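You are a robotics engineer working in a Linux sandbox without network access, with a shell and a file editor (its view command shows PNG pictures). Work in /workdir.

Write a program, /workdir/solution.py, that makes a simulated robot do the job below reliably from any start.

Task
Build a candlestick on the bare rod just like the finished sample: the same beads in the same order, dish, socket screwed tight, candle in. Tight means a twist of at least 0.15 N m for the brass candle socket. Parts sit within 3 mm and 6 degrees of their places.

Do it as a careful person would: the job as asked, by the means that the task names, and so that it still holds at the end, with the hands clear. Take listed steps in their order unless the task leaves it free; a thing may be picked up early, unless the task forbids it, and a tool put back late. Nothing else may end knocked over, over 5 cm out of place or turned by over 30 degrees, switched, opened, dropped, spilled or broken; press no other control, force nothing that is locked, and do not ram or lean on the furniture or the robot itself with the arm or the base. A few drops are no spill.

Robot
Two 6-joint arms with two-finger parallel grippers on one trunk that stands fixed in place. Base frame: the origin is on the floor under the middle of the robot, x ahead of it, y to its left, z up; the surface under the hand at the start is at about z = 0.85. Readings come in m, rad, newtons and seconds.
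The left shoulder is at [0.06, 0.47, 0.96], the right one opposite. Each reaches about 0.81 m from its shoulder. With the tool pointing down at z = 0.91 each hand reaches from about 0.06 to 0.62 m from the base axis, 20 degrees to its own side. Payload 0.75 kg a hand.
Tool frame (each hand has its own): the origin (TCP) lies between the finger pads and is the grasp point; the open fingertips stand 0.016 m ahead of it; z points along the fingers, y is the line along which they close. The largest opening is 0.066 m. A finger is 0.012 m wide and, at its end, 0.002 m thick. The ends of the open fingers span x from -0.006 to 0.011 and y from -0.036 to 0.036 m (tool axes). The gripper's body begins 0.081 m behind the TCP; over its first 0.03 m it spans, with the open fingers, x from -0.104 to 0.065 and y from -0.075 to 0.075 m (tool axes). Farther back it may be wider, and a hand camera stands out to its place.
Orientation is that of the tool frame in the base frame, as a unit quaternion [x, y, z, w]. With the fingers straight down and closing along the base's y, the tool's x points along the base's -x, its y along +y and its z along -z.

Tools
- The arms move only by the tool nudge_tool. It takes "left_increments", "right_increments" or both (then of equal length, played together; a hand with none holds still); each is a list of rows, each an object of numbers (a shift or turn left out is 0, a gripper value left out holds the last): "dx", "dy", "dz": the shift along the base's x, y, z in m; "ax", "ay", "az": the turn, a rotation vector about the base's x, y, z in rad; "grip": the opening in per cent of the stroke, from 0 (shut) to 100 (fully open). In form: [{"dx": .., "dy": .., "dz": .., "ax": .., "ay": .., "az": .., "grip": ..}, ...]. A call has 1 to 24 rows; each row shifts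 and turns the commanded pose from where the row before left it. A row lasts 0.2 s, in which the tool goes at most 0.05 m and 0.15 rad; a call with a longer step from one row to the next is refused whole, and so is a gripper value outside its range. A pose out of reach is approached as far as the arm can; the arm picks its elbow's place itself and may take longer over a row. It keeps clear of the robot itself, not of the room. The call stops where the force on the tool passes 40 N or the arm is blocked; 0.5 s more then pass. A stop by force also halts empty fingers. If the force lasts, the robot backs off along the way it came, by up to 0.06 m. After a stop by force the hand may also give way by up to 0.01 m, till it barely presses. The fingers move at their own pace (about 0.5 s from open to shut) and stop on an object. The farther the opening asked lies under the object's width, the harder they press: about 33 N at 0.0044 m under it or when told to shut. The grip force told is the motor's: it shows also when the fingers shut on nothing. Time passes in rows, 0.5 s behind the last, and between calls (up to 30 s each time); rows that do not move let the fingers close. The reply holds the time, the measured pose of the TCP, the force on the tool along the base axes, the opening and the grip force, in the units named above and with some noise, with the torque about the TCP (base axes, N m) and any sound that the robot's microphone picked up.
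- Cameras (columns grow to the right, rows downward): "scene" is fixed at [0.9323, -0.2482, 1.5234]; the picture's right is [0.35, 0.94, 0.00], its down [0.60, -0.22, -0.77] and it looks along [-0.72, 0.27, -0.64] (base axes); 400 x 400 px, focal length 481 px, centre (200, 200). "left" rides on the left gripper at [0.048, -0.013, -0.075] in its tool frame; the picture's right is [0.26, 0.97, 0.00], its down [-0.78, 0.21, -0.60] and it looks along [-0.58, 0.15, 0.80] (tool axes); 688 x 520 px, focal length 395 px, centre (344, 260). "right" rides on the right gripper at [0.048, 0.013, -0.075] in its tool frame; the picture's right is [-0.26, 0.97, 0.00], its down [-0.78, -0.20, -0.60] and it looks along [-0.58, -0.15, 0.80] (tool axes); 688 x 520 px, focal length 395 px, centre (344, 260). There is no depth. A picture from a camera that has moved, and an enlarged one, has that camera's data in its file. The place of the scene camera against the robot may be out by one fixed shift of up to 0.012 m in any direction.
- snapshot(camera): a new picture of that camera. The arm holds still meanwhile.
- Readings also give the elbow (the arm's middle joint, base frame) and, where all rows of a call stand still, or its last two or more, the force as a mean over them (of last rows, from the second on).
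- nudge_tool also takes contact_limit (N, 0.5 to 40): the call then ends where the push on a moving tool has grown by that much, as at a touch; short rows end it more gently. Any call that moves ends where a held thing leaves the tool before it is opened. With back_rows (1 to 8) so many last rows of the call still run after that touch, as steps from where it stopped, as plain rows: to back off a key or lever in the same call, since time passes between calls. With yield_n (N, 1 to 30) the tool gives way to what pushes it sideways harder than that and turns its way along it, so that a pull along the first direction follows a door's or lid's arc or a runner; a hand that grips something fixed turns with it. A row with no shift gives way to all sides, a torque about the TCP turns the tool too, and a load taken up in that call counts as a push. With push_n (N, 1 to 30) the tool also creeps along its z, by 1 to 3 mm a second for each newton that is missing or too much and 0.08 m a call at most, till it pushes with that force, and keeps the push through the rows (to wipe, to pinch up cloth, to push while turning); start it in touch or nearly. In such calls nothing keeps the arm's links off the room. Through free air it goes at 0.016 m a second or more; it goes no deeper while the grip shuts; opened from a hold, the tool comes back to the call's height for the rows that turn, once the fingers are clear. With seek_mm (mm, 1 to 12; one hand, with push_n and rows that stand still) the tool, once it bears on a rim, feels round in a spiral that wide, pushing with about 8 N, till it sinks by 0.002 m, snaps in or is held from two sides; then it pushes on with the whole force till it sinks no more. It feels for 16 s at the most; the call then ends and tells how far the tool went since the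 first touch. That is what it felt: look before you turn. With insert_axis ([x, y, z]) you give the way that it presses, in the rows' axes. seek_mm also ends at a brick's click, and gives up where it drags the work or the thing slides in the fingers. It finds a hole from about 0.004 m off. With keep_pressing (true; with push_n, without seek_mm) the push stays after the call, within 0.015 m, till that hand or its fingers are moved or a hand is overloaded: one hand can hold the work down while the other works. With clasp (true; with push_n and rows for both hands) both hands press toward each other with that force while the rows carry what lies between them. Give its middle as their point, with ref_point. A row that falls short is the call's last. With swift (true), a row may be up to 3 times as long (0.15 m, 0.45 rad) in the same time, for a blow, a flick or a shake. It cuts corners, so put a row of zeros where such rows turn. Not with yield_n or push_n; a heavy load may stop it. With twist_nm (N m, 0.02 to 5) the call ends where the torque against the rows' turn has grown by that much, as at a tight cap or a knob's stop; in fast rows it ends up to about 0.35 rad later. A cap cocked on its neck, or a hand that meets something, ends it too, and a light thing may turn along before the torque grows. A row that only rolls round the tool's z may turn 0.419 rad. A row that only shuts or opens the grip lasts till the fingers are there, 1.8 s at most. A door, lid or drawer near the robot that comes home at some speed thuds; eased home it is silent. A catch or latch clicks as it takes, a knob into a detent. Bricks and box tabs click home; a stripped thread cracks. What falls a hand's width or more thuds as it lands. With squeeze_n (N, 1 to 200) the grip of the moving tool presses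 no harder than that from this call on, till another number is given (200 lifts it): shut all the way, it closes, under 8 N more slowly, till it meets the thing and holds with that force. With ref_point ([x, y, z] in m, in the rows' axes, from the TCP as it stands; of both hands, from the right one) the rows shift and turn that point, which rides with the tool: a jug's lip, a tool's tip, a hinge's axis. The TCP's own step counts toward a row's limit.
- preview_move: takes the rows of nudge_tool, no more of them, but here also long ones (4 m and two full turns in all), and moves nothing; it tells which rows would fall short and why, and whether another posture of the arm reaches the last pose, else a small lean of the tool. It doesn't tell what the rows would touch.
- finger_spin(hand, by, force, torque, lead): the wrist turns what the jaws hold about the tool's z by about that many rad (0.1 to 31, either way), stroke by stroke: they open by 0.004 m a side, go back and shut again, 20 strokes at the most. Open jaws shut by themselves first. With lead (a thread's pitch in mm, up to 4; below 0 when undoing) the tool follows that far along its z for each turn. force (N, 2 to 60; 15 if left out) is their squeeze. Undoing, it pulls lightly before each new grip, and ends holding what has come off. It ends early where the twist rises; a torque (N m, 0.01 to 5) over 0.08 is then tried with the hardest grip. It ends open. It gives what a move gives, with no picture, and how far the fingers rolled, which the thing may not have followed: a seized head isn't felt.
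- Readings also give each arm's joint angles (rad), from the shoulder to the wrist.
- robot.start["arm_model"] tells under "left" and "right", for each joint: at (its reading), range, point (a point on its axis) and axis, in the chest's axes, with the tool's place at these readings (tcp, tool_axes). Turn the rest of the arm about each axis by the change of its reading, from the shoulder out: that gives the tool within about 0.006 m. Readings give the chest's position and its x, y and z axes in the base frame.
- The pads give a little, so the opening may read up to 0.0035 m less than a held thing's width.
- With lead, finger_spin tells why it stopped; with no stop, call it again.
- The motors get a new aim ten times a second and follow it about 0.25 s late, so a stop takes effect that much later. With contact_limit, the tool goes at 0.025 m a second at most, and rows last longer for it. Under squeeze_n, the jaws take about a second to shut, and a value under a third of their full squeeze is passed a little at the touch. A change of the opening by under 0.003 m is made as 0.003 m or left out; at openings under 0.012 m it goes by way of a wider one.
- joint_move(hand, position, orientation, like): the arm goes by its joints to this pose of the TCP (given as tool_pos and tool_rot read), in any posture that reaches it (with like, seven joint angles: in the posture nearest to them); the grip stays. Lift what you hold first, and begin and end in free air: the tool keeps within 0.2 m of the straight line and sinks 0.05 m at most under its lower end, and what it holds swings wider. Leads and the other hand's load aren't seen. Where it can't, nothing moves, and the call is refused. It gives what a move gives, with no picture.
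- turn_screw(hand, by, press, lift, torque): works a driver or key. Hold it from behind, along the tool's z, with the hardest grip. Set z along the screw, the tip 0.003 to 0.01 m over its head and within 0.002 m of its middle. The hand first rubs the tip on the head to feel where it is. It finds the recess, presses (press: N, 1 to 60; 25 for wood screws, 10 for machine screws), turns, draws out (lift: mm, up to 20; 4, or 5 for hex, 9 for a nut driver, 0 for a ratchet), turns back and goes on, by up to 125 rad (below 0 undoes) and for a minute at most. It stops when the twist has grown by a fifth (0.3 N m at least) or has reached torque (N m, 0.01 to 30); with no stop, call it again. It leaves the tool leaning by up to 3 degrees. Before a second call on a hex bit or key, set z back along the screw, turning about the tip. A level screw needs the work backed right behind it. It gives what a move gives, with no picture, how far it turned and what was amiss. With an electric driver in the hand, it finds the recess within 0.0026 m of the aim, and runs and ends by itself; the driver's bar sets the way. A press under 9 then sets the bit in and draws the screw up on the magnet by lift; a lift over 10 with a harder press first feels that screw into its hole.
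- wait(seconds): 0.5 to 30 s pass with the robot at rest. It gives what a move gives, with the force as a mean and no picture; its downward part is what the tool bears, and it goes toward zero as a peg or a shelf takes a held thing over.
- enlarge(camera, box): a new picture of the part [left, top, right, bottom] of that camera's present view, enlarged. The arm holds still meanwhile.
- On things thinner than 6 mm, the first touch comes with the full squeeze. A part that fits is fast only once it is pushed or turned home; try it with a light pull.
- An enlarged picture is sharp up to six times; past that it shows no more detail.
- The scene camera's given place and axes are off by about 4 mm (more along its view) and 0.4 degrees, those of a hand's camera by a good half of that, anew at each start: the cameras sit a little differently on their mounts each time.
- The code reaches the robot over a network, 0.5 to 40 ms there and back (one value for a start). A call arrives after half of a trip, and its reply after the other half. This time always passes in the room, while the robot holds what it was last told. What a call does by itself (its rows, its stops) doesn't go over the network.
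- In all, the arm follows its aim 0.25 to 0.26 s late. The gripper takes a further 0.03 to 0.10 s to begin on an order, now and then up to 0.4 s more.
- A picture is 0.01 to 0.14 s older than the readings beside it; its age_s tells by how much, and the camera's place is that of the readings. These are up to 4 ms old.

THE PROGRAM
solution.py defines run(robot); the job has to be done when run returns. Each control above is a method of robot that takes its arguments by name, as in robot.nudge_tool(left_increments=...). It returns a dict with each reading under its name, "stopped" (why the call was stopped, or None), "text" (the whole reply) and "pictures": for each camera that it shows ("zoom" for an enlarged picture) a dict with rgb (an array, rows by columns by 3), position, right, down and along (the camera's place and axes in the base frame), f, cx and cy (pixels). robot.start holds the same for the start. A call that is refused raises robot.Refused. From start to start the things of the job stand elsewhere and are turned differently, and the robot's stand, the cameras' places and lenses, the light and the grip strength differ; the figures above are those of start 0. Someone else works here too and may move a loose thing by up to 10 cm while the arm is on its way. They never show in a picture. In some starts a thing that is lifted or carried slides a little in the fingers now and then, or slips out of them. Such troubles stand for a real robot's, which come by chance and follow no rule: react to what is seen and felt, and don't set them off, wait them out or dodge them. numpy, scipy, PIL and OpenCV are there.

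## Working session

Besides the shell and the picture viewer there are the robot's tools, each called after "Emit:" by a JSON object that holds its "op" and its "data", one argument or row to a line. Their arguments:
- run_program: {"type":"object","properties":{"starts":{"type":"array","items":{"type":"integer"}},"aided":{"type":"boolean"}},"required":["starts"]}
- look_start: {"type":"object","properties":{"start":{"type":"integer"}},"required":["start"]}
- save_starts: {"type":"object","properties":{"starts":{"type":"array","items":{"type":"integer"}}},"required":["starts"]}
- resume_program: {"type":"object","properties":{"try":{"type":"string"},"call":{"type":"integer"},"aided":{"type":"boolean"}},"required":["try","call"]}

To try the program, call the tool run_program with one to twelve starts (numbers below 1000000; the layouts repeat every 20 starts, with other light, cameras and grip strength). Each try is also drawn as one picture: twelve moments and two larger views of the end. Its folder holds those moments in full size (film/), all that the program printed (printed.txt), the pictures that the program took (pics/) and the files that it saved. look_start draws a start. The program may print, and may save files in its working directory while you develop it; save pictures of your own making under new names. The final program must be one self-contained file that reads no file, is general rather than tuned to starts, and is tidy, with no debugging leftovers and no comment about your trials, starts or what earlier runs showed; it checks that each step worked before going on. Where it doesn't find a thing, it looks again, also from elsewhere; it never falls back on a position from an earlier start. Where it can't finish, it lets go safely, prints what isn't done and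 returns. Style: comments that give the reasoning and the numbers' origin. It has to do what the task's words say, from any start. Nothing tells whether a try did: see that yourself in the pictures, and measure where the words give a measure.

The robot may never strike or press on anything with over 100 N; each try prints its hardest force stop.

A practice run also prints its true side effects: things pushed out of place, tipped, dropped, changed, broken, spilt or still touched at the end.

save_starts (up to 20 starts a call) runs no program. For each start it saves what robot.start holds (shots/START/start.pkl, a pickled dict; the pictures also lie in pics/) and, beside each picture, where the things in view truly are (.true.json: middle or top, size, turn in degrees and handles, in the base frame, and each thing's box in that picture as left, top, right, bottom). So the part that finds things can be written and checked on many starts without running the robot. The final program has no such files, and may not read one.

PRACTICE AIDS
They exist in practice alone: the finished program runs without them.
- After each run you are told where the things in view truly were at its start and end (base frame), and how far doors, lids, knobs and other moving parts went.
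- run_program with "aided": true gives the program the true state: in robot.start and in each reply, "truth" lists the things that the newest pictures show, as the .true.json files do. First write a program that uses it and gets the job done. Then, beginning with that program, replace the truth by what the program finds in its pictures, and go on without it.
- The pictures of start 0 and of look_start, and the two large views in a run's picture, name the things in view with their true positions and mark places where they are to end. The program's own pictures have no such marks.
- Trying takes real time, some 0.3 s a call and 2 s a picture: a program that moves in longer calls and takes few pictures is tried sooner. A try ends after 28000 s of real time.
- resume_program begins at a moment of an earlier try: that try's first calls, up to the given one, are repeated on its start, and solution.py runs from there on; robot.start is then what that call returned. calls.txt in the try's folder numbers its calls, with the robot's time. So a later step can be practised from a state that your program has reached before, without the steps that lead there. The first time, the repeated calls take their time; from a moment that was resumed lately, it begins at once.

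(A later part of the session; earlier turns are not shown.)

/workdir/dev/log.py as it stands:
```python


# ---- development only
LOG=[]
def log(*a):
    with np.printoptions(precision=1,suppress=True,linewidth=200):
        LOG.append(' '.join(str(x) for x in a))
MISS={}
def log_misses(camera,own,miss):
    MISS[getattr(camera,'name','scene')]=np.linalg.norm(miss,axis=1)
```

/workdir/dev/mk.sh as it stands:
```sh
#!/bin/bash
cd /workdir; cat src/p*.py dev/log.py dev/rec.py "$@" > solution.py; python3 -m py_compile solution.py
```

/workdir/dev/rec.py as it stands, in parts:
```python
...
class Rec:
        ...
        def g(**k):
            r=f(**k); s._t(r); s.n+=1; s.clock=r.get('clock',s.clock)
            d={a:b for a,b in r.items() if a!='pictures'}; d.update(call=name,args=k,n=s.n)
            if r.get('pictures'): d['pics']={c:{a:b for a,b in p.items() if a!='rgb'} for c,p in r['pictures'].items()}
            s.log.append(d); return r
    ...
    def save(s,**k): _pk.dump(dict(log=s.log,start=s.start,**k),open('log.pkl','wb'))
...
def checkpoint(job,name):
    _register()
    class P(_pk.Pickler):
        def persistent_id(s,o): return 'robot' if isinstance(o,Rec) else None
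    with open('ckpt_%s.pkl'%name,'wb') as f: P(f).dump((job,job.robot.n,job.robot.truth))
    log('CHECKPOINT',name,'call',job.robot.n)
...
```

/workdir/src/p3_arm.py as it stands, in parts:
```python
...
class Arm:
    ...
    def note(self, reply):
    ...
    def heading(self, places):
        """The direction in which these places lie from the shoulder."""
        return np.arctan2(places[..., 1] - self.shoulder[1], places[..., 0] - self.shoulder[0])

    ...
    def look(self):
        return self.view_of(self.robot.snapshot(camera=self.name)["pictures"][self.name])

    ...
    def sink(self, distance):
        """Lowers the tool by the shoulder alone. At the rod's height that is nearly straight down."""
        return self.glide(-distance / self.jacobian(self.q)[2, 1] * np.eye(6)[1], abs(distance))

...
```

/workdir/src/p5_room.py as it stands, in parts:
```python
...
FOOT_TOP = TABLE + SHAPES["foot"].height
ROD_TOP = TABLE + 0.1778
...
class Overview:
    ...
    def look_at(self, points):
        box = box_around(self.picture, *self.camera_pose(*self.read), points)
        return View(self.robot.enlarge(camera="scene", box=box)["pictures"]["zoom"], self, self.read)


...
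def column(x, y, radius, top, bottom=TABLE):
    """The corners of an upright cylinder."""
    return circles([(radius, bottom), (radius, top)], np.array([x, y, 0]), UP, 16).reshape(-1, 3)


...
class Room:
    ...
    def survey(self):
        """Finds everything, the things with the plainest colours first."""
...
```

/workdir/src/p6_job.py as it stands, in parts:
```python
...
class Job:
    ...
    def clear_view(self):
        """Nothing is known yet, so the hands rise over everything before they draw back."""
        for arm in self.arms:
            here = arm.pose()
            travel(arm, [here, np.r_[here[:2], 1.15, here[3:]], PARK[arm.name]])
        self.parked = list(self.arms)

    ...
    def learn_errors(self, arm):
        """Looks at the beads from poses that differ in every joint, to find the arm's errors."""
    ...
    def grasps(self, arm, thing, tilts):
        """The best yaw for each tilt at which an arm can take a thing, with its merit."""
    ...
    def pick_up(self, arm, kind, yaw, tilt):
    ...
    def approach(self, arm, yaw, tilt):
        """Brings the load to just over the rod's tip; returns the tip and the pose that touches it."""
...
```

```bash
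cd /workdir && cat src/p5_room.py
```

```text
# ----------------------------------------------------------------------------------------
# The room: what stands where, and the calibration of arms and cameras against it.
# ----------------------------------------------------------------------------------------

FOOT_TOP = TABLE + SHAPES["foot"].height
ROD_TOP = TABLE + 0.1778
ROD_RADIUS = 0.003
STACK_TOP = TABLE + 0.164       # the beads fill the rod up to here; the rest is for dish and socket
SAMPLE_TOP = TABLE + 0.262
LOOSE = BEADS + ("candle", "socket", "dish")


class GiveUp(Exception):
    """The job can't be finished."""


class Overview:
    """The fixed camera."""

    # Its errors as described: the shift against the robot (m), and the turn (rad).
    SPREAD = np.array([0.008] * 3 + [0.006] * 3)

    def __init__(self, robot):
        self.robot, self.picture = robot, robot.start["pictures"]["scene"]
        self.white = white_of(self.picture["rgb"])
        self.read = np.array(self.picture["position"]), picture_axes(self.picture)
        self.errors, self.calibrated = np.zeros(6), False

    def camera_pose(self, t, R, errors=None):
        errors = self.errors if errors is None else errors
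        return t + errors[:3], turn(errors[3:]) @ R

    def look(self):
        return View(self.robot.snapshot(camera="scene")["pictures"]["scene"], self, self.read)

    def look_at(self, points):
        box = box_around(self.picture, *self.camera_pose(*self.read), points)
        return View(self.robot.enlarge(camera="scene", box=box)["pictures"]["zoom"], self, self.read)


class Thing:
    """Something that rests on the table, as last seen."""

    def __init__(self, kind, centre, axis=UP):
        self.kind, self.shape, self.centre, self.axis = kind, SHAPES[kind], np.array(centre), axis
        # Before it is measured: it rests on the table, but the candle may stand in its block.
        self.guess = np.r_[centre[:2], TABLE + self.shape.height / 2]
        self.doubt = [0.1, 0.1, 0.005 if kind == "candle" else 0.0001]

    def upright(self):
        return self.axis[2] > 0.98

    def points(self):
        return circles(self.shape.profile, self.centre, self.axis, 16).reshape(-1, 3)

    def cylinder(self):
        points = self.points()
        radius = np.linalg.norm(points[:, :2] - self.centre[:2], axis=1).max()
        return (*self.centre[:2], radius, points[:, 2].max())


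def column(x, y, radius, top, bottom=TABLE):
    """The corners of an upright cylinder."""
    return circles([(radius, bottom), (radius, top)], np.array([x, y, 0]), UP, 16).reshape(-1, 3)


def in_work_area(centres):
    """Where a hand could get at a thing."""
    x, y = centres[..., 0], centres[..., 1]
    return (x > 0.15) & (x < 0.72) & (np.abs(y) < 0.62)


def near(centre, radius):
    return lambda centres: np.linalg.norm(centres[..., :2] - centre[:2], axis=-1) < radius


def search(view, kind, allowed, count=3, axis=UP, height=None):
    """Fits of a part at the likeliest places, each with a merit from 0 to 1, the best first.

    With a calibrated camera the part has to rest on the table, which tests its size.
    """
    fits = []
    for centre, _ in candidates(view, kind, allowed, count, axis, height):
        if view.camera.calibrated:
            fit = fit_part(view, kind, centre, axis, (0.02, 0.02, 0.005 if kind == "candle" else 0.0015), 0.004, 0.003)
        else:
            fit = fit_part(view, kind, centre, axis, 0.02, 0.04, 0.006)
        inside, outside, _ = np.ravel(match(view, kind, fit.centre[None], fit.axis))
        fit.merit = fit.support * min(1, fit.seen / 0.5) * np.clip(1.5 * inside - 0.6 * outside * (kind not in GREY), 0, 1)
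        # Its direction is known far better than its distance, which the table's height gives.
        if not (view.camera.calibrated and kind == "candle"):
            fit.centre = view.t + (fit.centre - view.t) * (centre[2] - view.t[2]) / (fit.centre[2] - view.t[2])
        fits.append(fit)
    return sorted(fits, key=lambda fit: -fit.merit)


def along_axis(view, image, places, heights, sideways):
    """An image's values over places on the table, this far to the side of their axes (places x heights)."""
    places = np.atleast_2d(places) * [1, 1, 0]
    side = np.cross(UP, unit((view.t - places) * [1, 1, 0]))
    return pick(image, view.project((places + sideways * side)[:, None] + np.asarray(heights)[:, None] * UP))


def rod_likeness(view, places, heights, beside):
    """How much each place looks like having a thin brass rod over it."""
    left, middle, right = (np.mean([along_axis(view, view.like("rod"), places, heights, d + e) for e in (-0.001, 0, 0.001)], axis=0)
                           for d in (-beside, 0, beside))
    return np.clip(middle - np.maximum(left, right), 0, 1).mean(axis=1)


def fit_rod(view, xy, bottom):
    """Fits the rod's bare part, from a height up; the fit's centre is the tip."""
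    length = (ROD_TOP - bottom) / MM
    shape = Shape([(3, 0), (3, length - 1.2), (1.9, length)])
    tip = np.r_[xy[:2], ROD_TOP]
    shifts = np.arange(-0.008, 0.008, 0.0003)
    places = tip + shifts[:, None] * unit(np.cross(UP, tip - view.t))
    likeness = rod_likeness(view, places, np.linspace(bottom, ROD_TOP, 20), 0.0045)
    tip = places[np.argmax(np.convolve(likeness, np.ones(7), "same") * np.exp(-(shifts / 0.012) ** 2) - np.abs(shifts))]

    def edges_at(centre, axis, reach):
        points, normals, sorts = model_edges(view, shape, centre - shape.height / 2 * axis, axis, inner=False)
        real = (centre - points) @ axis < shape.height - 0.0005     # its lower end is no edge
        return points[real], normals[real], sorts[real]

    return fit_edges(view, "rod", edges_at, tip, UP, [0.0015] * 3 + [0.006] * 3, 0.0022 * view.f / view.depth(tip))


def likely_feet(view, beaded, allowed):
    """Places where a grey disc lies under a bare rod, or under a stack of beads."""
    places = grid(np.arange(0.15, 0.72, 0.004), np.arange(-0.62, 0.62, 0.004), [(TABLE + FOOT_TOP) / 2])
    places = places[allowed(places)]
    heights = np.linspace(FOOT_TOP + 0.005, ROD_TOP - 0.02, 14)
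    scores = []
    for chunk in np.array_split(places, 4):
        if beaded:
            coloured = np.max([view.like(kind) for kind in BEADS if kind != "black"], axis=0)
            scores.append(np.mean([along_axis(view, coloured, chunk, heights, d) for d in (-0.012, 0, 0.012)], axis=(0, 2)))
        else:
            scores.append(rod_likeness(view, chunk, heights, 0.009))
    scores = np.concatenate(scores)
    best = np.argsort(-scores)[:1500]
    inside, _, contrast = match(view, "foot", places[best], blur=3)
    return peaks(places[best], scores[best] * inside * contrast, 0.03, 0.03, 3)


def read_beads(view, foot):
    """The beads on a candlestick from the bottom up, or None where they don't add up.

    Each colour is sought along the axis as the camera sees it. There is one loose bead of
    each colour, so the colours that show most clearly are taken till the rod is full.
    """
    slope = (view.t[2] - TABLE - 0.1) / flat(view.t - foot)
    # Seen from above, a bead's front covers the axis lower down than the bead sits.
    heights = np.arange(FOOT_TOP - 0.012 * slope, STACK_TOP - 0.028 * slope, 0.0005)
    found = []
    for kind in BEADS:
        like = np.mean([along_axis(view, view.like(kind), foot, heights, d)[0] for d in (-0.008, -0.004, 0.004, 0.008)], axis=0)
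        like = np.convolve(like, np.ones(13) / 13, "same")          # over 6 mm, half the thinnest bead
        found.append((like.max(), heights[like > 0.9 * like.max()].mean() if like.max() else 0, kind))
    order, level = [], FOOT_TOP
    for clearness, height, kind in sorted(found, reverse=True):
        if clearness > 0.2 and level < STACK_TOP - 0.004:
            order.append((height, kind))
            level += SHAPES[kind].height
    return [kind for _, kind in sorted(order)] if abs(level - STACK_TOP) < 0.004 else None


class Sighting:
    """The direction in which a camera saw a thing's middle."""

    def __init__(self, view, thing, fit):
        self.camera, self.read, self.thing = view.camera, view.read, thing
        local = (fit.centre - view.t) @ view.R
        self.bearing = local[:2] / local[2]
        # An outline gives its middle to a third of a pixel, and its model is good to 0.15 mm.
        self.doubt = np.hypot(0.3 / view.f, 0.00015 / local[2]) / (fit.support * fit.seen)


def calibrate(cameras, sightings):
    """Finds the errors of arms and cameras, and the things' places, that suit all sightings.

    Gauss-Newton steps, in which sightings that miss count ever less: they are mistakes, or
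    the thing has been moved.
    """
    things = list(dict.fromkeys(s.thing for s in sightings))
    first = np.cumsum([0] + [len(camera.errors) for camera in cameras])
    spread = np.concatenate([camera.SPREAD for camera in cameras] + [thing.doubt for thing in things])
    for width in (100, 25, 8, 3, 2, 2):
        known = np.concatenate([camera.errors for camera in cameras] + [thing.centre - thing.guess for thing in things])
        normal, pull = np.diag(spread ** -2.0), -known / spread ** 2
        for camera, column in zip(cameras, first):
            own = [s for s in sightings if s.camera is camera]
            if not own:
                continue
            read = [np.array(part) for part in zip(*(s.read for s in own))]
            centres, bearings, doubts = (np.array(part) for part in zip(*((s.thing.centre, s.bearing, [s.doubt]) for s in own)))

            def misses(change, shift):
                t, R = camera.camera_pose(*read, camera.errors + change)
                local = np.einsum("ni,nij->nj", centres + shift - t, R)
                return (local[:, :2] / local[:, 2:] - bearings) / doubts

            miss, slopes = misses(0, 0), np.zeros((len(own), 2, len(spread)))
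            for i, change in enumerate(np.eye(len(camera.errors)) * 1e-5):
                slopes[:, :, column + i] = (misses(change, 0) - miss) / 1e-5
            places = first[-1] + 3 * np.array([things.index(s.thing) for s in own])
            for i, shift in enumerate(np.eye(3) * 1e-5):
                slopes[np.arange(len(own)), :, places + i] = (misses(0, shift) - miss) / 1e-5
            weighted = slopes / (1 + np.sum(miss ** 2, axis=1) / width ** 2)[:, None, None]
            normal += weighted.reshape(-1, len(spread)).T @ slopes.reshape(-1, len(spread))
            pull -= weighted.reshape(-1, len(spread)).T @ miss.ravel()
            if width == 2: log_misses(camera, own, miss)  #DEV
        step = np.linalg.solve(normal, pull)
        for camera, change in zip(cameras, np.split(step, first[1:])):
            camera.errors = camera.errors + change
        for thing, shift in zip(things, step[first[-1]:].reshape(-1, 3)):
            thing.centre = thing.centre + shift


class Room:
    """What is known of the table, kept up to date from every picture."""

    def __init__(self, robot):
        self.arms = [Arm(robot, name) for name in HANDS]
        self.scene = Overview(robot)
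        self.things = {}        # the loose parts on the table and the block, by kind
        self.cups = []
        self.foot = self.sample = None
        self.built = []         # the kinds on the rod, from the bottom up
        self.sightings = []

    # --- what stands in the way

    def level(self):
        """The height on which the next bead comes to rest."""
        return FOOT_TOP + sum(SHAPES[kind].height for kind in self.built if kind in BEADS)

    def candlestick(self):
        """The work so far, as cylinders."""
        if self.foot is None:
            return []
        x, y = self.foot.centre[:2]
        parts = [self.foot.cylinder(), (x, y, ROD_RADIUS, ROD_TOP), (x, y, 0.025, self.level())]
        tops = {"dish": self.level() + 0.009, "socket": ROD_TOP + 0.032, "candle": SAMPLE_TOP}
        return parts + [(x, y, SHAPES[kind].radius, top) for kind, top in tops.items() if kind in self.built]

    def the_sample(self):
        if self.sample is None:
            return []
        x, y = self.sample.centre[:2]
        return [self.sample.cylinder(), (x, y, 0.028, ROD_TOP), (x, y, 0.014, SAMPLE_TOP)]

    def obstacles(self, without=None):
        others = [thing.cylinder() for thing in [*self.things.values(), *self.cups] if thing is not without]
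        return others + self.the_sample() + ([] if without is self.foot else self.candlestick())

    def hide_arms(self, view):
        for arm in self.arms:
            for body in arm.bodies():
                view.block(body, view.f * (0.0015 if arm.calibrated else 0.006))
        view.keep()
        return view

    def hide_known(self, view, kind, centre=None):
        """Leaves free only what can be this kind: what other things show is theirs.

        Where the part's place is known, things behind it can't hide it.
        """
        view.clear()
        bodies = [thing.points() for thing in [*self.things.values(), *self.cups] if thing.kind != kind]
        bodies += [column(*cylinder) for cylinder in self.the_sample() + self.candlestick()]
        for body in bodies:
            if centre is None or flat(body.mean(axis=0) - view.t) < flat(centre - view.t):
                view.block(body)
        return view

    # --- finding things with the fixed camera

    def overview(self):
        return self.hide_arms(self.scene.look())

    def close_up(self, kind, centre, axis=UP):
        return self.hide_arms(self.scene.look_at(circles(SHAPES[kind].profile * 1.1 + [0.022, 0], centre, axis, 12)))

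    def find_foot(self, view, beaded, allowed=in_work_area):
        """The foot under the bare rod or under a stack of beads, or None."""
        for centre, _ in likely_feet(view, beaded, allowed):
            close = self.close_up("foot", centre)
            close.block(column(*centre[:2], 0.02 if beaded else ROD_RADIUS, ROD_TOP, FOOT_TOP))
            fits = search(close, "foot", near(centre, 0.035), 2)
            if fits and fits[0].merit > 0.3:
                return Thing("foot", fits[0].centre)
        return None

    def find_part(self, view, kind):
        """Tries the likeliest places of the whole view in close-ups; tells whether it is found."""
        self.things.pop(kind, None)
        best = None
        for centre, _ in candidates(self.hide_known(view, kind), kind, in_work_area, 3):
            close = self.hide_known(self.close_up(kind, centre), kind, centre)
            for fit in search(close, kind, near(centre, 0.02), 1):
                log("  find", kind, fit.centre * 1e3, "merit %.2f" % fit.merit)  #DEV
                if fit.merit > (best[1].merit if best else 0.35):
                    best = close, fit
            if best and best[1].merit > 0.8:
                break
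        if best:
            self.record(kind, *best)
        return bool(best)

    def find_cups(self, view):
        self.cups = []
        self.hide_known(view, "cup")
        for _ in range(6):
            for centre, score in candidates(view, "cup", lambda centres: centres[:, 0] > 0.3, 1):
                if score > 0.3:
                    self.cups.append(Thing("cup", centre))
                    view.block(self.cups[-1].points(), 2)

    def record(self, kind, view, fit, same=0.003):
        """Notes a sighting; a thing that is farther than `same` from its place has been moved."""
        if kind not in self.things or flat(fit.centre - self.things[kind].centre) > same:
            self.things[kind] = Thing(kind, fit.centre)
        if kind in LOOSE and fit.support > 0.6 and fit.seen > 0.55:
            self.sightings.append(Sighting(view, self.things[kind], fit))

    def survey(self):
        """Finds everything, the things with the plainest colours first."""
        view = self.overview()
        self.sample = self.find_foot(view, beaded=True)
        self.foot = self.find_foot(view, beaded=False)
        self.find_cups(view)
        for kind in LOOSE:
            if kind not in self.things:
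                self.find_part(view, kind)
        for centre, score in candidates(self.hide_known(view, "block"), "block", in_work_area, 1):
            self.things["block"] = Thing("block", centre)

    def check(self):
        """Looks whether everything is still in its place, and finds what isn't."""
        view = self.overview()
        for kind in LOOSE:
            thing = self.things.get(kind)
            if thing:
                self.hide_known(view, kind, thing.centre)
                fit = fit_part(view, kind, thing.centre, thing.axis, 0.001, 0.002, 0.005)
                inside = match(view, kind, thing.centre[None], thing.axis)[0][0]
                log("  check", kind, "seen %.2f sup %.2f inside %.2f" % (fit.seen, fit.support, inside), (fit.centre - thing.centre) * 1e3)  #DEV
                if fit.seen > 0.5 and inside < 0.4:
                    self.find_part(view, kind)

    # --- looking with the hands

    def observe(self, view, kinds):
        """Looks for known things in a hand's view, and improves the calibration by them.

        An arm that isn't calibrated yet may see them 60 mm off their places.
        """
        fits, rough = {}, not view.camera.calibrated
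        for kind in kinds:
            thing = self.things.get(kind)
            if thing and thing.upright() and view.shows(thing.centre, -60 * rough):
                if not rough:
                    self.hide_known(view, kind, thing.centre)
                for fit in search(view, kind, near(thing.centre, 0.06 if rough else 0.015), 1):
                    if fit.merit > 0.55:
                        self.record(kind, view, fit, same=1 if rough else 0.005)
                        fits[kind] = fit
        calibrate([*self.arms, self.scene], self.sightings)
        for arm in self.arms:
            arm.set_read(*arm.read)
        return fits
```

```bash
cd /workdir && cat src/p2_vision.py; cat dev/e8.py dev/last.py dev/ck.py
```

```text
# ----------------------------------------------------------------------------------------
# Seeing: colour tells what a thing is, its outline fitted to the edges tells where it is.
# ----------------------------------------------------------------------------------------

def white_of(rgb):
    """The table's colour in a picture: the brightest fifth of its unsaturated pixels."""
    rgb = rgb.astype(np.float32)
    low, high = rgb.min(2), rgb.max(2)
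    plain = (high - low < 0.2 * high) & (high < 253)
    return np.median(rgb[plain & (low >= np.percentile(low[plain], 80))], axis=0)


def within(x, low, high, soft):
    """1 inside a range, falling to 0 over `soft` across each of its ends."""
    return np.clip(np.minimum(x - low, high - x) / soft + 0.5, 0, 1)


def pick(image, pixels):
    """An image's values at fractional pixels (an array of n x m x 2)."""
    pixels = np.asarray(pixels, np.float32)
    return cv2.remap(image, pixels[..., 0], pixels[..., 1], cv2.INTER_LINEAR,
                     borderMode=cv2.BORDER_CONSTANT, borderValue=0)


class View:
    """A picture with its camera; R has the picture's right, down and along as columns."""

    def __init__(self, picture, camera, read):
        self.camera, self.read = camera, read
        self.t, self.R = camera.camera_pose(*read)
        self.f, self.centre = picture["f"], np.array([picture["cx"], picture["cy"]]) - 0.5
        # The colour cast stays, but each picture has its own exposure. Only a picture that is
        # nearly all table is dimmed, and by under a third, so a darker "white" isn't the table.
        balanced = picture["rgb"] / camera.white
        level = max(0.7, np.percentile(balanced[::3, ::3].min(axis=2), 90))
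        self.rgb = cv2.GaussianBlur((balanced / level).astype(np.float32), (0, 0), 0.7)
        self.size = np.array(self.rgb.shape[1::-1])
        self.hsv = cv2.cvtColor(self.rgb, cv2.COLOR_RGB2HSV)
        # Edges are sought in brightness and two colour differences. Colour weighs more,
        # since shadows make edges in brightness alone.
        self.tone = cv2.transform(self.rgb, np.float32([[.33, .33, .33], [1.3, -1.3, 0], [0, 1.3, -1.3]]))
        self.free = np.ones(self.rgb.shape[:2], np.float32)     # 0 where the view is blocked
        self.likeness = {}
        self.keep()

    def keep(self):
        """What is marked as blocked so far stays so."""
        self.kept = self.free.copy()

    def clear(self):
        self.free[:] = self.kept

    def project(self, points):
        local = (np.asarray(points) - self.t) @ self.R
        return self.centre + self.f * local[..., :2] / np.maximum(local[..., 2:], 0.003)

    def depth(self, point):
        return (point - self.t) @ self.R[:, 2]

    def ray(self, pixel):
        return unit(self.R @ np.r_[(np.asarray(pixel) - self.centre) / self.f, 1])

    def shows(self, point, margin=0.0):
        u = self.project(point)
        return self.depth(point) > 0.02 and bool(np.all((u > margin) & (u < self.size - margin)))

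    def block(self, points, margin=0):
        """Marks the convex body spanned by these points as standing in the way."""
        if self.depth(points).min() < 0.005:
            return
        hull = cv2.convexHull(np.clip(self.project(points), -9000, 9000).astype(np.int32))
        cv2.fillConvexPoly(self.free, hull, 0)
        if margin:
            cv2.polylines(self.free, [hull], True, 0, int(2 * margin) + 1)

    def like(self, kind):
        """How well each pixel's colour suits a kind of thing, from 0 to 1."""
        if kind not in self.likeness:
            hue, sat, val = COLOURS[kind]
            h, s, v = cv2.split(self.hsv)
            p = within(s, sat[0] or -1, sat[1] + (sat[1] == 1), 0.02 + 0.15 * sat[0])
            p *= within(v, *val, 0.08)
            if hue:
                off = (h - np.mean(hue) + 180) % 360 - 180
                p *= within(np.abs(off), -99, np.ptp(hue) / 2, 2 + 0.1 * np.ptp(hue))
            self.likeness[kind] = p.astype(np.float32)
        return self.likeness[kind]


def circles(profile, centre, axis, count=72):
    """Points on the circles (radius, height) around an axis: circles x count x 3."""
    e, g = across(axis)
    a = np.linspace(0, 2 * np.pi, count, endpoint=False)[:, None]
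    profile = np.asarray(profile)
    return centre + profile[:, 1, None, None] * axis + profile[:, 0, None, None] * (np.cos(a) * e + np.sin(a) * g)


def border(view, points, count):
    """Evenly spaced points on the outline of a convex body, and its normals in the picture."""
    u = view.project(points)
    order = cv2.convexHull(u.astype(np.float32), returnPoints=False)[:, 0]
    order = np.r_[order, order[0]]
    sides = np.diff(u[order], axis=0)
    length = np.r_[0, np.cumsum(np.linalg.norm(sides, axis=1))]
    at = (np.arange(count) + 0.5) / count * length[-1]
    i = np.searchsorted(length, at) - 1
    part = ((at - length[i]) / (length[i + 1] - length[i]))[:, None]
    return points[order[i]] * (1 - part) + points[order[i + 1]] * part, unit(sides[i][:, ::-1] * [1, -1])


OUTLINE, HOLE, CREASE = 0, 1, 2


def model_edges(view, shape, centre, axis, inner):
    """Where a shape should show edges: points in space, normals in the picture, sorts."""
    parts = [border(view, circles(shape.profile, centre, axis).reshape(-1, 3), 110) + (OUTLINE,)]
    for r, z, face, hole in shape.rings if inner else ():
        # A circle that is seen from under 9 degrees is too flat to be told from its face.
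        if face * unit(view.t - centre - z * axis) @ axis > 0.15:
            ring = circles([(r, z)], centre, axis)[0]
            parts.append(border(view, ring, 24 if r < 0.005 else 40) + (HOLE if hole else CREASE,))
    return (np.vstack([p[0] for p in parts]), np.vstack([p[1] for p in parts]),
            np.concatenate([np.full(len(p[0]), p[2]) for p in parts]))


def find_edges(view, kind, pixels, normals, sorts, reach):
    """For each model point: the offset to the best edge along its normal, and its merit."""
    step = max(0.7, reach / 16)
    n = int(np.ceil(reach / step)) + 5
    t = np.arange(-n, n + 1) * step
    line = pixels[:, None] + t[:, None] * normals[:, None]
    side = normals[:, None, ::-1] * [1.2, -1.2] * step
    tone = (pick(view.tone, line - side) + pick(view.tone, line) + pick(view.tone, line + side)) / 3
    slope = np.gradient(tone, axis=1)
    rise = np.linalg.norm(slope, axis=2) / (0.25 + np.minimum(tone[..., 0], 0.6))
    colour, free = pick(view.like(kind), line), pick(view.free, line)
    k = np.arange(5, 2 * n - 4)
    inside = (colour[:, k - 3] + colour[:, k - 4] + colour[:, k - 5]) / 3
    outside = (colour[:, k + 3] + colour[:, k + 4] + colour[:, k + 5]) / 3
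    brighter = slope[:, k, 0] > 0
    outline = (0.15 + 0.85 * inside) * (np.where(brighter, 1, 0.3) if kind in GREY else 1 - 0.75 * outside)
    hole = brighter * within(tone[:, k - 3, 0], -1, 0.3, 0.25)
    suits = np.select([sorts[:, None] == OUTLINE, sorts[:, None] == HOLE], [outline, hole], 0.6)
    peak = (rise[:, k] >= rise[:, k - 1]) & (rise[:, k] > rise[:, k + 1])
    clear = np.minimum(free[:, k - 3], free[:, k + 3]) > 0.99
    merit = rise[:, k] ** 2 / (rise[:, k] ** 2 + 0.03 ** 2) * rise[:, k] ** 0.25 * 1.5 * suits * peak * clear
    best = np.argmax(merit * np.exp(-1.5 * (t[k] / reach) ** 2), axis=1)
    rows = np.arange(len(best))
    a, b, c = (rise[rows, k[best] + d] for d in (-1, 0, 1))
    offset = t[k[best]] + step * np.clip(0.5 * (a - c) / np.minimum(a - 2 * b + c, -1e-9), -0.5, 0.5)
    return offset, np.minimum(merit[rows, best], 1), clear[:, len(k) // 2]


def edge_slopes(view, points, normals, pivot):
    """How far each edge moves along its normal (px) as the body shifts and turns."""
    local = (points - view.t) @ view.R
    pull = np.c_[normals, -np.sum(normals * local[:, :2], 1) / local[:, 2]] * view.f / local[:, 2:]
    pull = pull @ view.R.T
    return np.c_[pull, np.cross(points - pivot, pull)]


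class Fit:
    """A thing's pose as fitted in one view, and how well the picture bears it out."""

    def __init__(self, centre, axis, doubt, support, seen, hole):
        self.centre, self.axis = centre, axis
        self.doubt = doubt                  # the covariance of its shift and turn, 6 x 6
        self.support = support              # share of the visible outline that has its edge
        self.seen = seen                    # share of the outline that isn't hidden
        self.hole = hole                    # share of the hole's rim that has its edge


def fit_edges(view, kind, edges_at, centre, axis, spread, reach):
    """Moves a model till its edges lie on the picture's, in ever narrower searches.

    `spread` is how far the first guess may be off (3 shifts, 3 turns), `reach` the first
    search's width in pixels.
    """
    prior = np.diag(1 / np.asarray(spread, float) ** 2)
    moved = np.zeros(6)
    reaches = [r for r in reach * 0.6 ** np.arange(12) if r > 3.5]
    for reach in reaches[:1] + reaches + [3.5, 3, 3]:
        points, normals, sorts = edges_at(centre, axis, reach)
        offset, merit, seen = find_edges(view, kind, view.project(points), normals, sorts, reach)
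        slopes = edge_slopes(view, points, normals, centre)
        change = np.zeros(6)
        for width in np.array([1, 0.5, 0.3, 0.22, 0.22]) * reach:
            # Neighbouring points err together, so each counts as good to 2 px at best.
            weight = merit / (1 + ((offset - slopes @ change) / width) ** 2) ** 2 / max(2, reach / 3) ** 2
            information = slopes.T @ (slopes * weight[:, None])
            change = np.linalg.solve(information + prior, slopes.T @ (weight * offset) - prior @ moved)
        moved += change
        centre, axis = centre + change[:3], turn(change[3:]) @ axis
    hit = (np.abs(offset - slopes @ change) < 1.6) & (merit > 0.04)
    outline, hole = seen & (sorts == OUTLINE), seen & (sorts == HOLE)
    # What the edges can't tell: the model's size is good to 0.7 %, its shape to 0.1 mm and 5 mrad.
    doubt = np.linalg.inv(information + prior) + np.diag([1e-4 ** 2] * 3 + [0.005 ** 2] * 3)
    doubt[:3, :3] += 0.007 ** 2 * np.outer(centre - view.t, centre - view.t)
    return Fit(centre, axis, doubt, np.sum(hit & outline) / max(outline.sum(), 8),
               outline.sum() / np.sum(sorts == OUTLINE), np.sum(hit & hole) / max(hole.sum(), 8))


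def fit_part(view, kind, centre, axis=UP, shift=0.01, lean=0.002, reach=0.006):
    """Fits a part near a guessed pose; `shift`, `lean` and `reach` tell how far off that may be."""
    shape = SHAPES[kind]
    scale = view.f / max(view.depth(centre), 0.03)

    def edges_at(c, a, width):
        return model_edges(view, shape, c, a, inner=width < 0.004 * scale or width < 4)

    spread = np.r_[np.broadcast_to(shift, 3), [lean] * 3]
    return fit_edges(view, kind, edges_at, centre, axis, spread, reach * scale)


def match(view, kind, centres, axis=UP, blur=2):
    """How a part suits at each place: its colour inside the outline and just outside, and the
    share of the outline that lies on a contrast within `blur` pixels."""
    shape = SHAPES[kind]
    rays = unit(centres - view.t)
    e = unit(np.cross(rays, axis + [1e-6, 0, 0]))
    a = np.linspace(0, 2 * np.pi, 24, endpoint=False)[:, None]
    ways = np.cos(a) * e[:, None] + np.sin(a) * np.cross(rays, e)[:, None]
    along = ways @ axis
    sideways = ways - along[..., None] * axis
    # The body's farthest point in each of these directions lies on its outline. On a straight
    # side that is an end of it, so the side's middle is taken where it is nearly as far.
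    extent = np.linalg.norm(sideways, axis=2)[..., None] * shape.profile[:, 0] + along[..., None] * shape.profile[:, 1]
    farthest = extent > extent.max(axis=2, keepdims=True) - 0.0001
    r, z = (farthest @ shape.profile / farthest.sum(axis=2, keepdims=True)).transpose(2, 0, 1)
    edge = r[..., None] * unit(sideways) + z[..., None] * axis

    def mean(values, u):
        """Over the points that aren't hidden; more than half hidden counts against it."""
        free = pick(view.free, u)
        return (values * free).sum(axis=1) / np.maximum(free.sum(axis=1), 0.5 * free.shape[1])

    inner, outer, rim = (view.project(centres[:, None] + offsets)
                         for offsets in (np.hstack([0.8 * edge, 0.45 * edge]), edge + 0.005 * ways, edge))
    tone, step = cv2.blur(view.tone, (blur | 1, blur | 1)), 0.8 * blur * unit(outer - rim)
    rise = pick(tone, rim + step) - pick(tone, rim - step)
    size = np.sum(rise ** 2, axis=2) * (rise[..., 0] > 0 if kind in GREY else 1)
    like = view.like(kind)
    return mean(pick(like, inner), inner), mean(pick(like, outer), outer), mean(size / (size + 0.01), rim)


def candidates(view, kind, allowed, count=3, axis=UP, height=None):
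    """The places on the table that look most like this part, with their scores."""
    shape = SHAPES[kind]
    height = TABLE + shape.height / 2 if height is None else height
    stride = int(np.clip(view.f / (view.t[2] - TABLE) * 0.0012, 1, 6))
    coloured = cv2.blur(view.like(kind) * view.free, (4 * stride + 1,) * 2) + (kind == "foot")
    rows, columns = np.nonzero(coloured[::stride, ::stride] > 0.15)
    rays = np.c_[(np.c_[columns, rows] * stride - view.centre) / view.f, np.ones(len(rows))] @ view.R.T
    rays = rays[rays[:, 2] < -0.1]
    centres = view.t + rays * ((height - view.t[2]) / rays[:, 2:])
    centres = centres[allowed(centres)]
    centres = centres[::len(centres) // 20000 + 1]
    if not len(centres):
        return []
    inside, outside, contrast = match(view, kind, centres, axis, max(2, stride))
    # A grey thing's shadow has its colour, so there the outline has to tell.
    colour = np.minimum(1, 2 * inside) if kind in GREY else np.clip(inside - 0.7 * outside, 0, 1)
    return peaks(centres, colour * contrast ** (2 if kind in GREY else 0.5), 1.5 * shape.radius, 0.1, count)


def peaks(places, scores, apart, least, count):
    """The best places that lie some way apart, with their scores."""
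    found, scores = [], scores.copy()
    while len(found) < count and scores.max() > least:
        best = np.argmax(scores)
        found.append((places[best], float(scores[best])))
        scores[np.linalg.norm(places - places[best], axis=1) < apart] = 0
    return found


def fuse(values, doubts):
    """The mean of some measurements, each weighted by the inverse of its covariance."""
    weights = np.linalg.inv(doubts)
    return np.linalg.solve(weights.sum(axis=0), np.einsum("nij,nj->i", weights, values))
def run(robot):
    import traceback
    robot=Rec(robot)
    try:
        job=Job(robot); room=job.room
        job.clear_view(); room.survey()
        for a in job.arms[::-1]: job.learn_errors(a)
        room.survey()
        order=job.read_order(room.sample)
        for k,t in dict(room.things,foot=room.foot,sample=room.sample).items():
            if k in robot.truth: log(k,t.centre*1e3,(t.centre-robot.truth[k]['centre'])[:2]*1e3)
        checkpoint(job,'cal')
        for k in order+['dish']:
            t=room.things[k]; G=[(job.grasps(a,t,[0.6]).get(0.6),a) for a in job.arms]
            g,a=max([x for x in G if x[0]],key=lambda x:x[0][0])
            job.pick_up(a,k,g[1],0.6)
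            job.thread(a,a.heading(room.foot.centre),0.6)
            log('calls',robot.n,robot.clock,robot.truth['foot']['centre'],robot.truth[k]['centre'])
        checkpoint(job,'dish')
    except Exception: log(traceback.format_exc()); print('EXC')
    finally:
        robot.save(); open('log.txt','w').write('\n'.join(LOG))
exec(open('/workdir/dev/dv.py').read())
import sys
d=sorted(glob.glob('/workdir/runs/'+sys.argv[1]))[-1]; fs=sorted(glob.glob(d+'/pics/*.png'))
if sys.argv[2].startswith('-'): fs=fs[int(sys.argv[2]):]
else: fs=[f for n in sys.argv[2].split(',') for f in fs if int(os.path.basename(f).split('_')[0])==int(n)]
sheet([cv2.imread(f)[...,::-1] for f in fs],int(sys.argv[3]) if len(sys.argv)>3 else 3,int(sys.argv[4]) if len(sys.argv)>4 else 500,labels=[os.path.basename(f) for f in fs])
import sys,types,pickle,glob,time
import numpy as np
np.set_printoptions(precision=1,suppress=True,linewidth=220)
__name__='sol'; sys.modules['sol']=types.ModuleType('sol')
exec(open('/workdir/dev/dv.py').read())
sys.modules['sol'].__dict__.update(globals())
def ck(path):
    class U(pickle.Unpickler):
        def persistent_load(s,o): return None
    return U(open(sorted(glob.glob('/workdir/runs/'+path))[-1],'rb')).load()[0]
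```

Emit:
{"op": "resume_program", "data": {
  "try": "014_start13",
  "call": 308,
  "aided": true
}}

```text
start 13: the program ran to its end; ended at 385 s after 6 calls; force stops 1, the hardest at 40 N; side effects: none; picture: runs/015_start13/film.png
truly, at the start (base frame, m): candlestick foot middle [0.318, -0.067, 0.939], turned -21.0 degrees; teal cone bead middle [0.291, -0.279, 0.86], turned -17.0 degrees; yellow ball bead middle [0.304, 0.15, 0.863], turned 85.0 degrees; purple ring bead middle [0.444, -0.139, 0.857], turned -80.0 degrees; pink drum bead middle [0.282, 0.061, 0.861], turned 72.0 degrees; black disc bead middle [0.269, -0.18, 0.856], turned -85.0 degrees; orange spindle bead middle [0.352, 0.042, 0.86], turned -88.0 degrees; green ball bead middle [0.414, -0.363, 0.863], turned 61.0 degrees; grey drip dish middle [0.444, 0.014, 0.855], turned -88.0 degrees; cream candle middle [0.256, -0.374, 0.89], turned -108.0 degrees; brass candle socket middle [0.378, -0.297, 0.865], turned 139.0 degrees; blue ball bead middle [0.356, -0.18, 0.863], turned -90.0 degrees; finished sample candlestick middle [0.416, 0.147, 0.98], turned -79.0 degrees; candle block middle [0.438, -0.27, 0.862], turned -90.0 degrees; red ring bead middle [0.452, -0.07, 0.857], turned -90.0 degrees; clean paper cup middle [0.55, -0.1, 0.892], turned -80.0 degrees
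truly, at the end (base frame, m): candlestick foot middle [0.318, -0.068, 0.939], turned -21.0 degrees; teal cone bead middle [0.318, -0.068, 0.884], turned 45.0 degrees; yellow ball bead middle [0.318, -0.068, 0.907], turned 70.0 degrees; purple ring bead middle [0.319, -0.068, 0.927], turned -116.0 degrees; pink drum bead middle [0.319, -0.068, 0.945], turned 94.0 degrees; black disc bead middle [0.319, -0.067, 0.962], turned -131.0 degrees; orange spindle bead middle [0.348, 0.032, 0.86], turned -83.0 degrees; green ball bead middle [0.318, -0.068, 0.981], turned 58.0 degrees; grey drip dish middle [0.444, 0.014, 0.855], turned -88.0 degrees; cream candle middle [0.256, -0.374, 0.89], turned -108.0 degrees; brass candle socket middle [0.378, -0.297, 0.865], turned 139.0 degrees; finished sample candlestick middle [0.416, 0.147, 0.98], turned -79.0 degrees; red ring bead middle [0.452, -0.07, 0.857], turned -90.0 degrees; clean paper cup middle [0.54, -0.005, 0.892], turned -125.0 degrees; clean paper cup middle [0.55, 0.09, 0.892], turned -40.0 degrees; clean paper cup middle [0.55, -0.1, 0.892], turned -80.0 degrees
truly, parts that move: scale tare button slides from 0 (shut) to 2 (open) mm: -0 at the start, -0 to -0 on the way, -0 at the end
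EXC
```

```bash
cd /workdir && cat runs/015_start13/log.txt; echo; tail -40 runs/014_start13/log.txt; ls runs/014_start13 runs/015_start13; head -5 runs/015_start13/calls.txt; tail -12 runs/015_start13/calls.txt | cut -c1-200; tail -5 runs/014_start13/calls.txt | cut -c1-200
```

```text
  check blue seen 1.00 sup 1.00 inside 1.00 [-0.   0.1  0. ]
  check red seen 0.48 sup 1.00 inside 0.93 [ 0.6  0.2 -0.4]
  check candle seen 1.00 sup 1.00 inside 1.00 [-0.2  0.1  0.3]
  check socket seen 1.00 sup 0.76 inside 0.75 [-0.2  0.   0.2]
  check dish seen 0.63 sup 0.93 inside 0.87 [ 0.2  0.1 -0.1]
pick dish left yaw -0.26 tilt 0.60 [447.2  15.8 854.1] False 0 miss 0.35
Traceback (most recent call last):
  File "solution.py", line 1529, in run
    job.pick_up(a,k,g[1],0.6)
    ~~~~~~~~~~~^^^^^^^^^^^^^^
  File "solution.py", line 1375, in pick_up
    raise Setback("it isn't where it was")
sol.Setback: it isn't where it was

   at [-0.8 -0.  -0.9] [3.7 5.1 1.1] -> 0 [-0.8 -0.  -0.9] [3.7 5.1 1.1]
   width 29.6 of 30.6 [-2.4 -0.5  1. ]
   depth -15 [0.5 1.1 1.1] [-0.4  0.9  0.9] -> 0 [0.5 1.1 1.1] [3.  6.3 1.5]
   part sup 0.93 seen 1.00 hole 1.00 [-1.4 -3.5] [  0.5   0.5   0.4  21.4  20.6 109.9] rod sup 0.98 seen 0.88 [ 0.4 -0.4 -0. ] [0.8 0.9 1.1] d [-0.3  0.4 29.2]
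   part sup 1.00 seen 0.27 hole 0.00 [-1.4 -3.5] [ 4.7  2.4  2.9 30.3 30.3 30.4] rod sup 0.98 seen 1.00 [ 0.2 -0.4  0.4] [4.6 2.3 3.1] d [ 0.8  1.5 28.4]
   offset [ 0.6  1.5 28.1] load [ 6.8 -0.1  8.4] [-564.    -1.6 -825.8]
   depth -15 [-0.3 -0.3  0.5] [ 7.3  4.8 -6. ] -> 0 [-0.3 -0.3  0.5] [3.4 5.8 0.6]
   depth -5 [-0.5 -0.3 -2.2] [-5.7 -2.6 -1. ] -> 0 [-0.5 -0.3 -2.2] [1.4 0.6 2.7]
   lined up 0 0.25 [-0.5 -0.3  2.8]
   sunk [-0.6  0.8 -4.6] [ 0.5 -0.2  1.5]
   depth 22 [-0.3 -0.3  1.5] [-1.7  5.5  3.6] -> 0 [-0.3 -0.3  1.5] [-0.1  0.9  3.3]
   depth 39 [-0.  -0.7  1.2] [ 4.1 -0.3  0.6] -> 0 [-0.  -0.7  1.2] [0.5 3.6 3.9]
calls 308 370.5 [0.318, -0.067, 0.939] [0.318, -0.066, 1.001]
CHECKPOINT green call 308
  check blue seen 1.00 sup 1.00 inside 1.00 [ 0.   0.1 -0. ]
  check red seen 0.48 sup 1.00 inside 0.93 [ 0.5  0.2 -0.3]
  check candle seen 1.00 sup 1.00 inside 0.98 [-0.2  0.   0.3]
  check socket seen 1.00 sup 0.74 inside 0.78 [-0.2  0.   0.2]
  check dish seen 0.63 sup 0.93 inside 0.87 [ 0.2  0.1 -0.2]
SETBACK no free way
  check blue seen 1.00 sup 1.00 inside 1.00 [ 0.   0.1 -0. ]
  check red seen 0.48 sup 1.00 inside 0.93 [ 0.5  0.2 -0.3]
  check candle seen 1.00 sup 1.00 inside 0.99 [-0.2  0.   0.3]
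  check socket seen 1.00 sup 0.75 inside 0.77 [-0.2  0.   0.2]
  check dish seen 0.63 sup 0.91 inside 0.89 [ 0.2  0.1 -0.1]
SETBACK no free way
  check blue seen 1.00 sup 1.00 inside 1.00 [ 0.   0.1 -0. ]
  check red seen 0.48 sup 1.00 inside 0.93 [ 0.5  0.2 -0.3]
  check candle seen 1.00 sup 1.00 inside 0.99 [-0.2  0.   0.3]
  check socket seen 1.00 sup 0.75 inside 0.76 [-0.2  0.   0.2]
  check dish seen 0.63 sup 0.91 inside 0.88 [ 0.2  0.1 -0.1]
SETBACK no free way
Traceback (most recent call last):
  File "solution.py", line 1520, in run
    job.thread(a,a.heading(room.foot.centre),0.6)
    ~~~~~~~~~~^^^^^^^^^^^^^^^^^^^^^^^^^^^^^^^^^^^
  File "solution.py", line 1429, in thread
    room, shape, kind = self.room, arm.load.shape, arm.load.kind
                                   ^^^^^^^^^^^^^^
AttributeError: 'NoneType' object has no attribute 'shape'
runs/014_start13:
calls.txt
ckpt_black.pkl
ckpt_green.pkl
ckpt_orange.pkl
ckpt_pink.pkl
ckpt_purple.pkl
ckpt_teal.pkl
ckpt_yellow.pkl
film
film.png
log.pkl
log.txt
pics
printed.txt
solution.py

runs/015_start13:
calls.txt
film
film.png
log.pkl
log.txt
pics
printed.txt
solution.py
1 4.1 s nudge_tool
2 8.0 s nudge_tool
3 8.1 s snapshot
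4 8.3 s enlarge
5 8.6 s enlarge
303 365.9 s nudge_tool
304 367.5 s nudge_tool
305 369.2 s nudge_tool
306 371.0 s nudge_tool
307 372.0 s wait
308 372.1 s snapshot
309 372.1 s snapshot
310 375.8 s nudge_tool
311 381.8 s nudge_tool
312 383.5 s nudge_tool
313 384.5 s wait
314 384.6 s snapshot
308 370.5 s snapshot
309 370.6 s snapshot
310 374.2 s nudge_tool
311 375.5 s snapshot
312 376.8 s snapshot
```

View /workdir/runs/015_start13/film.png

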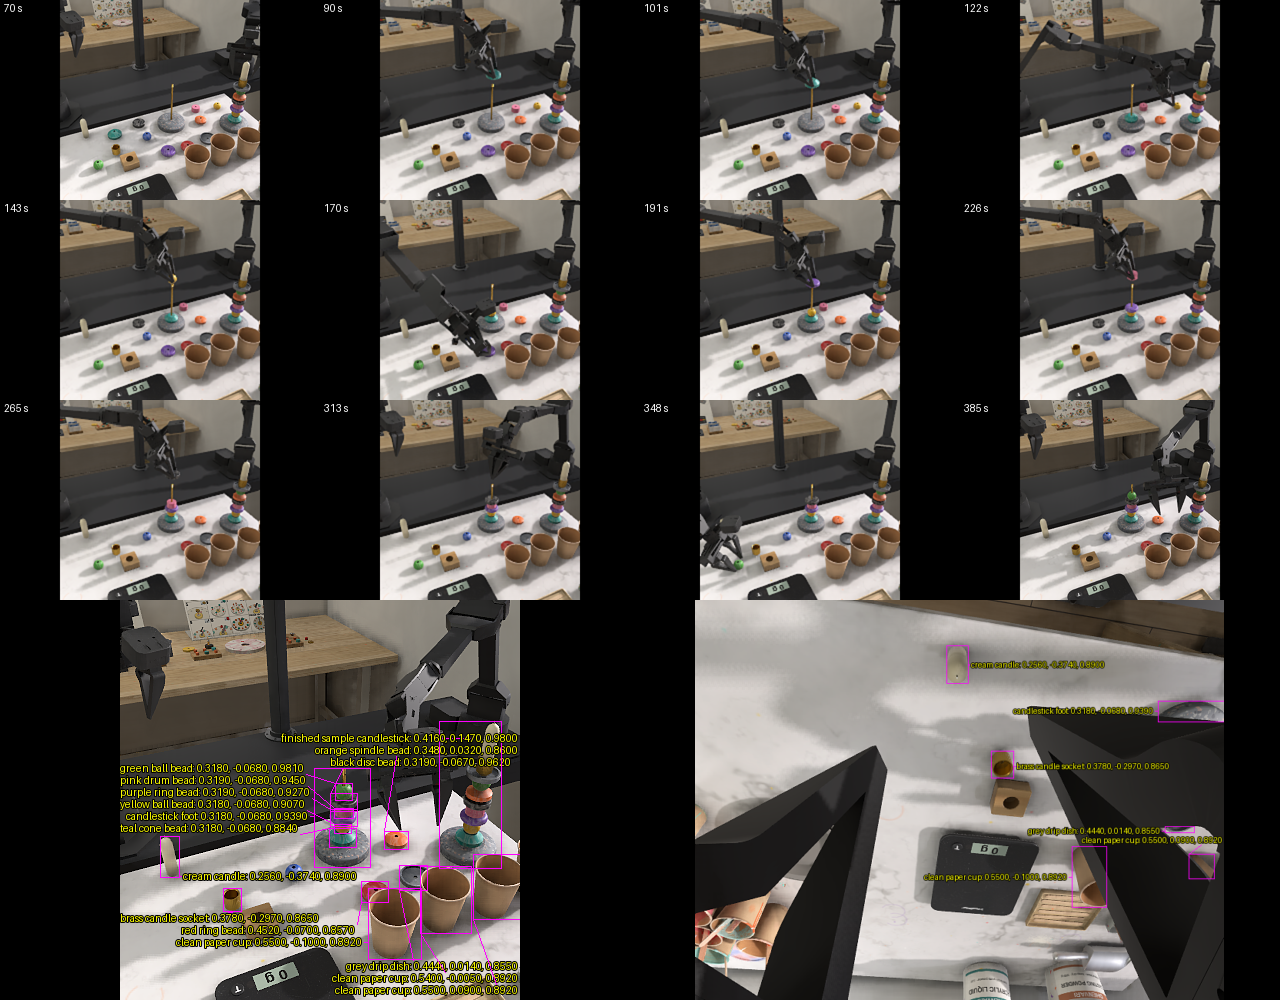

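```bash
cd /workdir && cat > dev/e10.py <<'EOF'
def run(robot):
    import traceback
    robot=Rec(robot)
    try:
        job=Job(robot); room=job.room
        job.clear_view(); room.survey()
        a=job.arms[1]; job.learn_errors(a)
        room.survey()
        k='socket'; t=room.things[k]; g=job.grasps(a,t,[0])[0]
        job.pick_up(a,k,g[1],0)
        tip,p=job.approach(a,a.heading(room.foot.centre),0)
        job.p=p; job.tip=tip
        checkpoint(job,'over')
        def st(n):
            room.scene.look_at(column(*tip[:2],0.03,ROD_TOP+0.035,FOOT_TOP))
            log(n,(a.p-p)*1e3,a.force,'q5 %.2f w %.1f'%(a.q[5],a.width*1e3),robot.truth['socket'],robot.truth['foot']['centre'],robot.truth['foot'].get('turn'))
        for i in range(3):
            a.sink(max(a.p[2]-p[2],0)+0.004); st('sunk')
        a.look()
        checkpoint(job,'on')
        for i in range(4):
            r=a.note(robot.finger_spin(hand=a.name,by=12,force=15,torque=0.25,lead=1.25))
            log(r['text']); st('spun')
        a.look()
    except Exception: log(traceback.format_exc()); print('EXC')
    finally:
        robot.save(); open('log.txt','w').write('\n'.join(LOG))
EOF
dev/mk.sh dev/e10.py
```

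```text
(no output)
```

Emit:
{"op": "run_program", "data": {
  "starts": [13],
  "aided": true
}}

```text
start 13: the program ran to its end; ended at 289 s after 80 calls; force stops 0; side effects: stick cup is still touched; picture: runs/016_start13/film.png
truly, at the start (base frame, m): candlestick foot middle [0.318, -0.067, 0.939], turned -21.0 degrees; teal cone bead middle [0.291, -0.279, 0.86], turned -17.0 degrees; yellow ball bead middle [0.304, 0.15, 0.863], turned 85.0 degrees; purple ring bead middle [0.444, -0.139, 0.857], turned -80.0 degrees; pink drum bead middle [0.282, 0.061, 0.861], turned 72.0 degrees; black disc bead middle [0.269, -0.18, 0.856], turned -85.0 degrees; orange spindle bead middle [0.352, 0.042, 0.86], turned -88.0 degrees; green ball bead middle [0.414, -0.363, 0.863], turned 61.0 degrees; grey drip dish middle [0.444, 0.014, 0.855], turned -88.0 degrees; cream candle middle [0.256, -0.374, 0.89], turned -108.0 degrees; brass candle socket middle [0.378, -0.297, 0.865], turned 139.0 degrees; blue ball bead middle [0.356, -0.18, 0.863], turned -90.0 degrees; finished sample candlestick middle [0.416, 0.147, 0.98], turned -79.0 degrees; candle block middle [0.438, -0.27, 0.862], turned -90.0 degrees; red ring bead middle [0.452, -0.07, 0.857], turned -90.0 degrees; clean paper cup middle [0.55, -0.1, 0.892], turned -80.0 degrees
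truly, at the end (base frame, m): candlestick foot middle [0.318, -0.069, 0.939], turned 160.0 degrees; teal cone bead middle [0.291, -0.279, 0.86], turned -17.0 degrees; yellow ball bead middle [0.304, 0.15, 0.863], turned 85.0 degrees; purple ring bead middle [0.444, -0.139, 0.857], turned -80.0 degrees; pink drum bead middle [0.282, 0.061, 0.861], turned 72.0 degrees; black disc bead middle [0.269, -0.18, 0.856], turned -85.0 degrees; orange spindle bead middle [0.352, 0.042, 0.86], turned -88.0 degrees; green ball bead middle [0.414, -0.363, 0.863], turned 61.0 degrees; grey drip dish middle [0.444, 0.014, 0.855], turned -88.0 degrees; cream candle middle [0.256, -0.374, 0.89], turned -108.0 degrees; brass candle socket middle [0.318, -0.069, 1.038], turned 129.0 degrees; blue ball bead middle [0.356, -0.18, 0.863], turned -90.0 degrees; red ring bead middle [0.452, -0.07, 0.857], turned -90.0 degrees; finished sample candlestick middle [0.416, 0.147, 0.98], turned -79.0 degrees; clean paper cup middle [0.54, -0.005, 0.892], turned -125.0 degrees; clean paper cup middle [0.55, -0.1, 0.892], turned -80.0 degrees
truly, parts that move: scale tare button slides from 0 (shut) to 2 (open) mm: -0 at the start, -0 to -0 on the way, -0 at the end
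```

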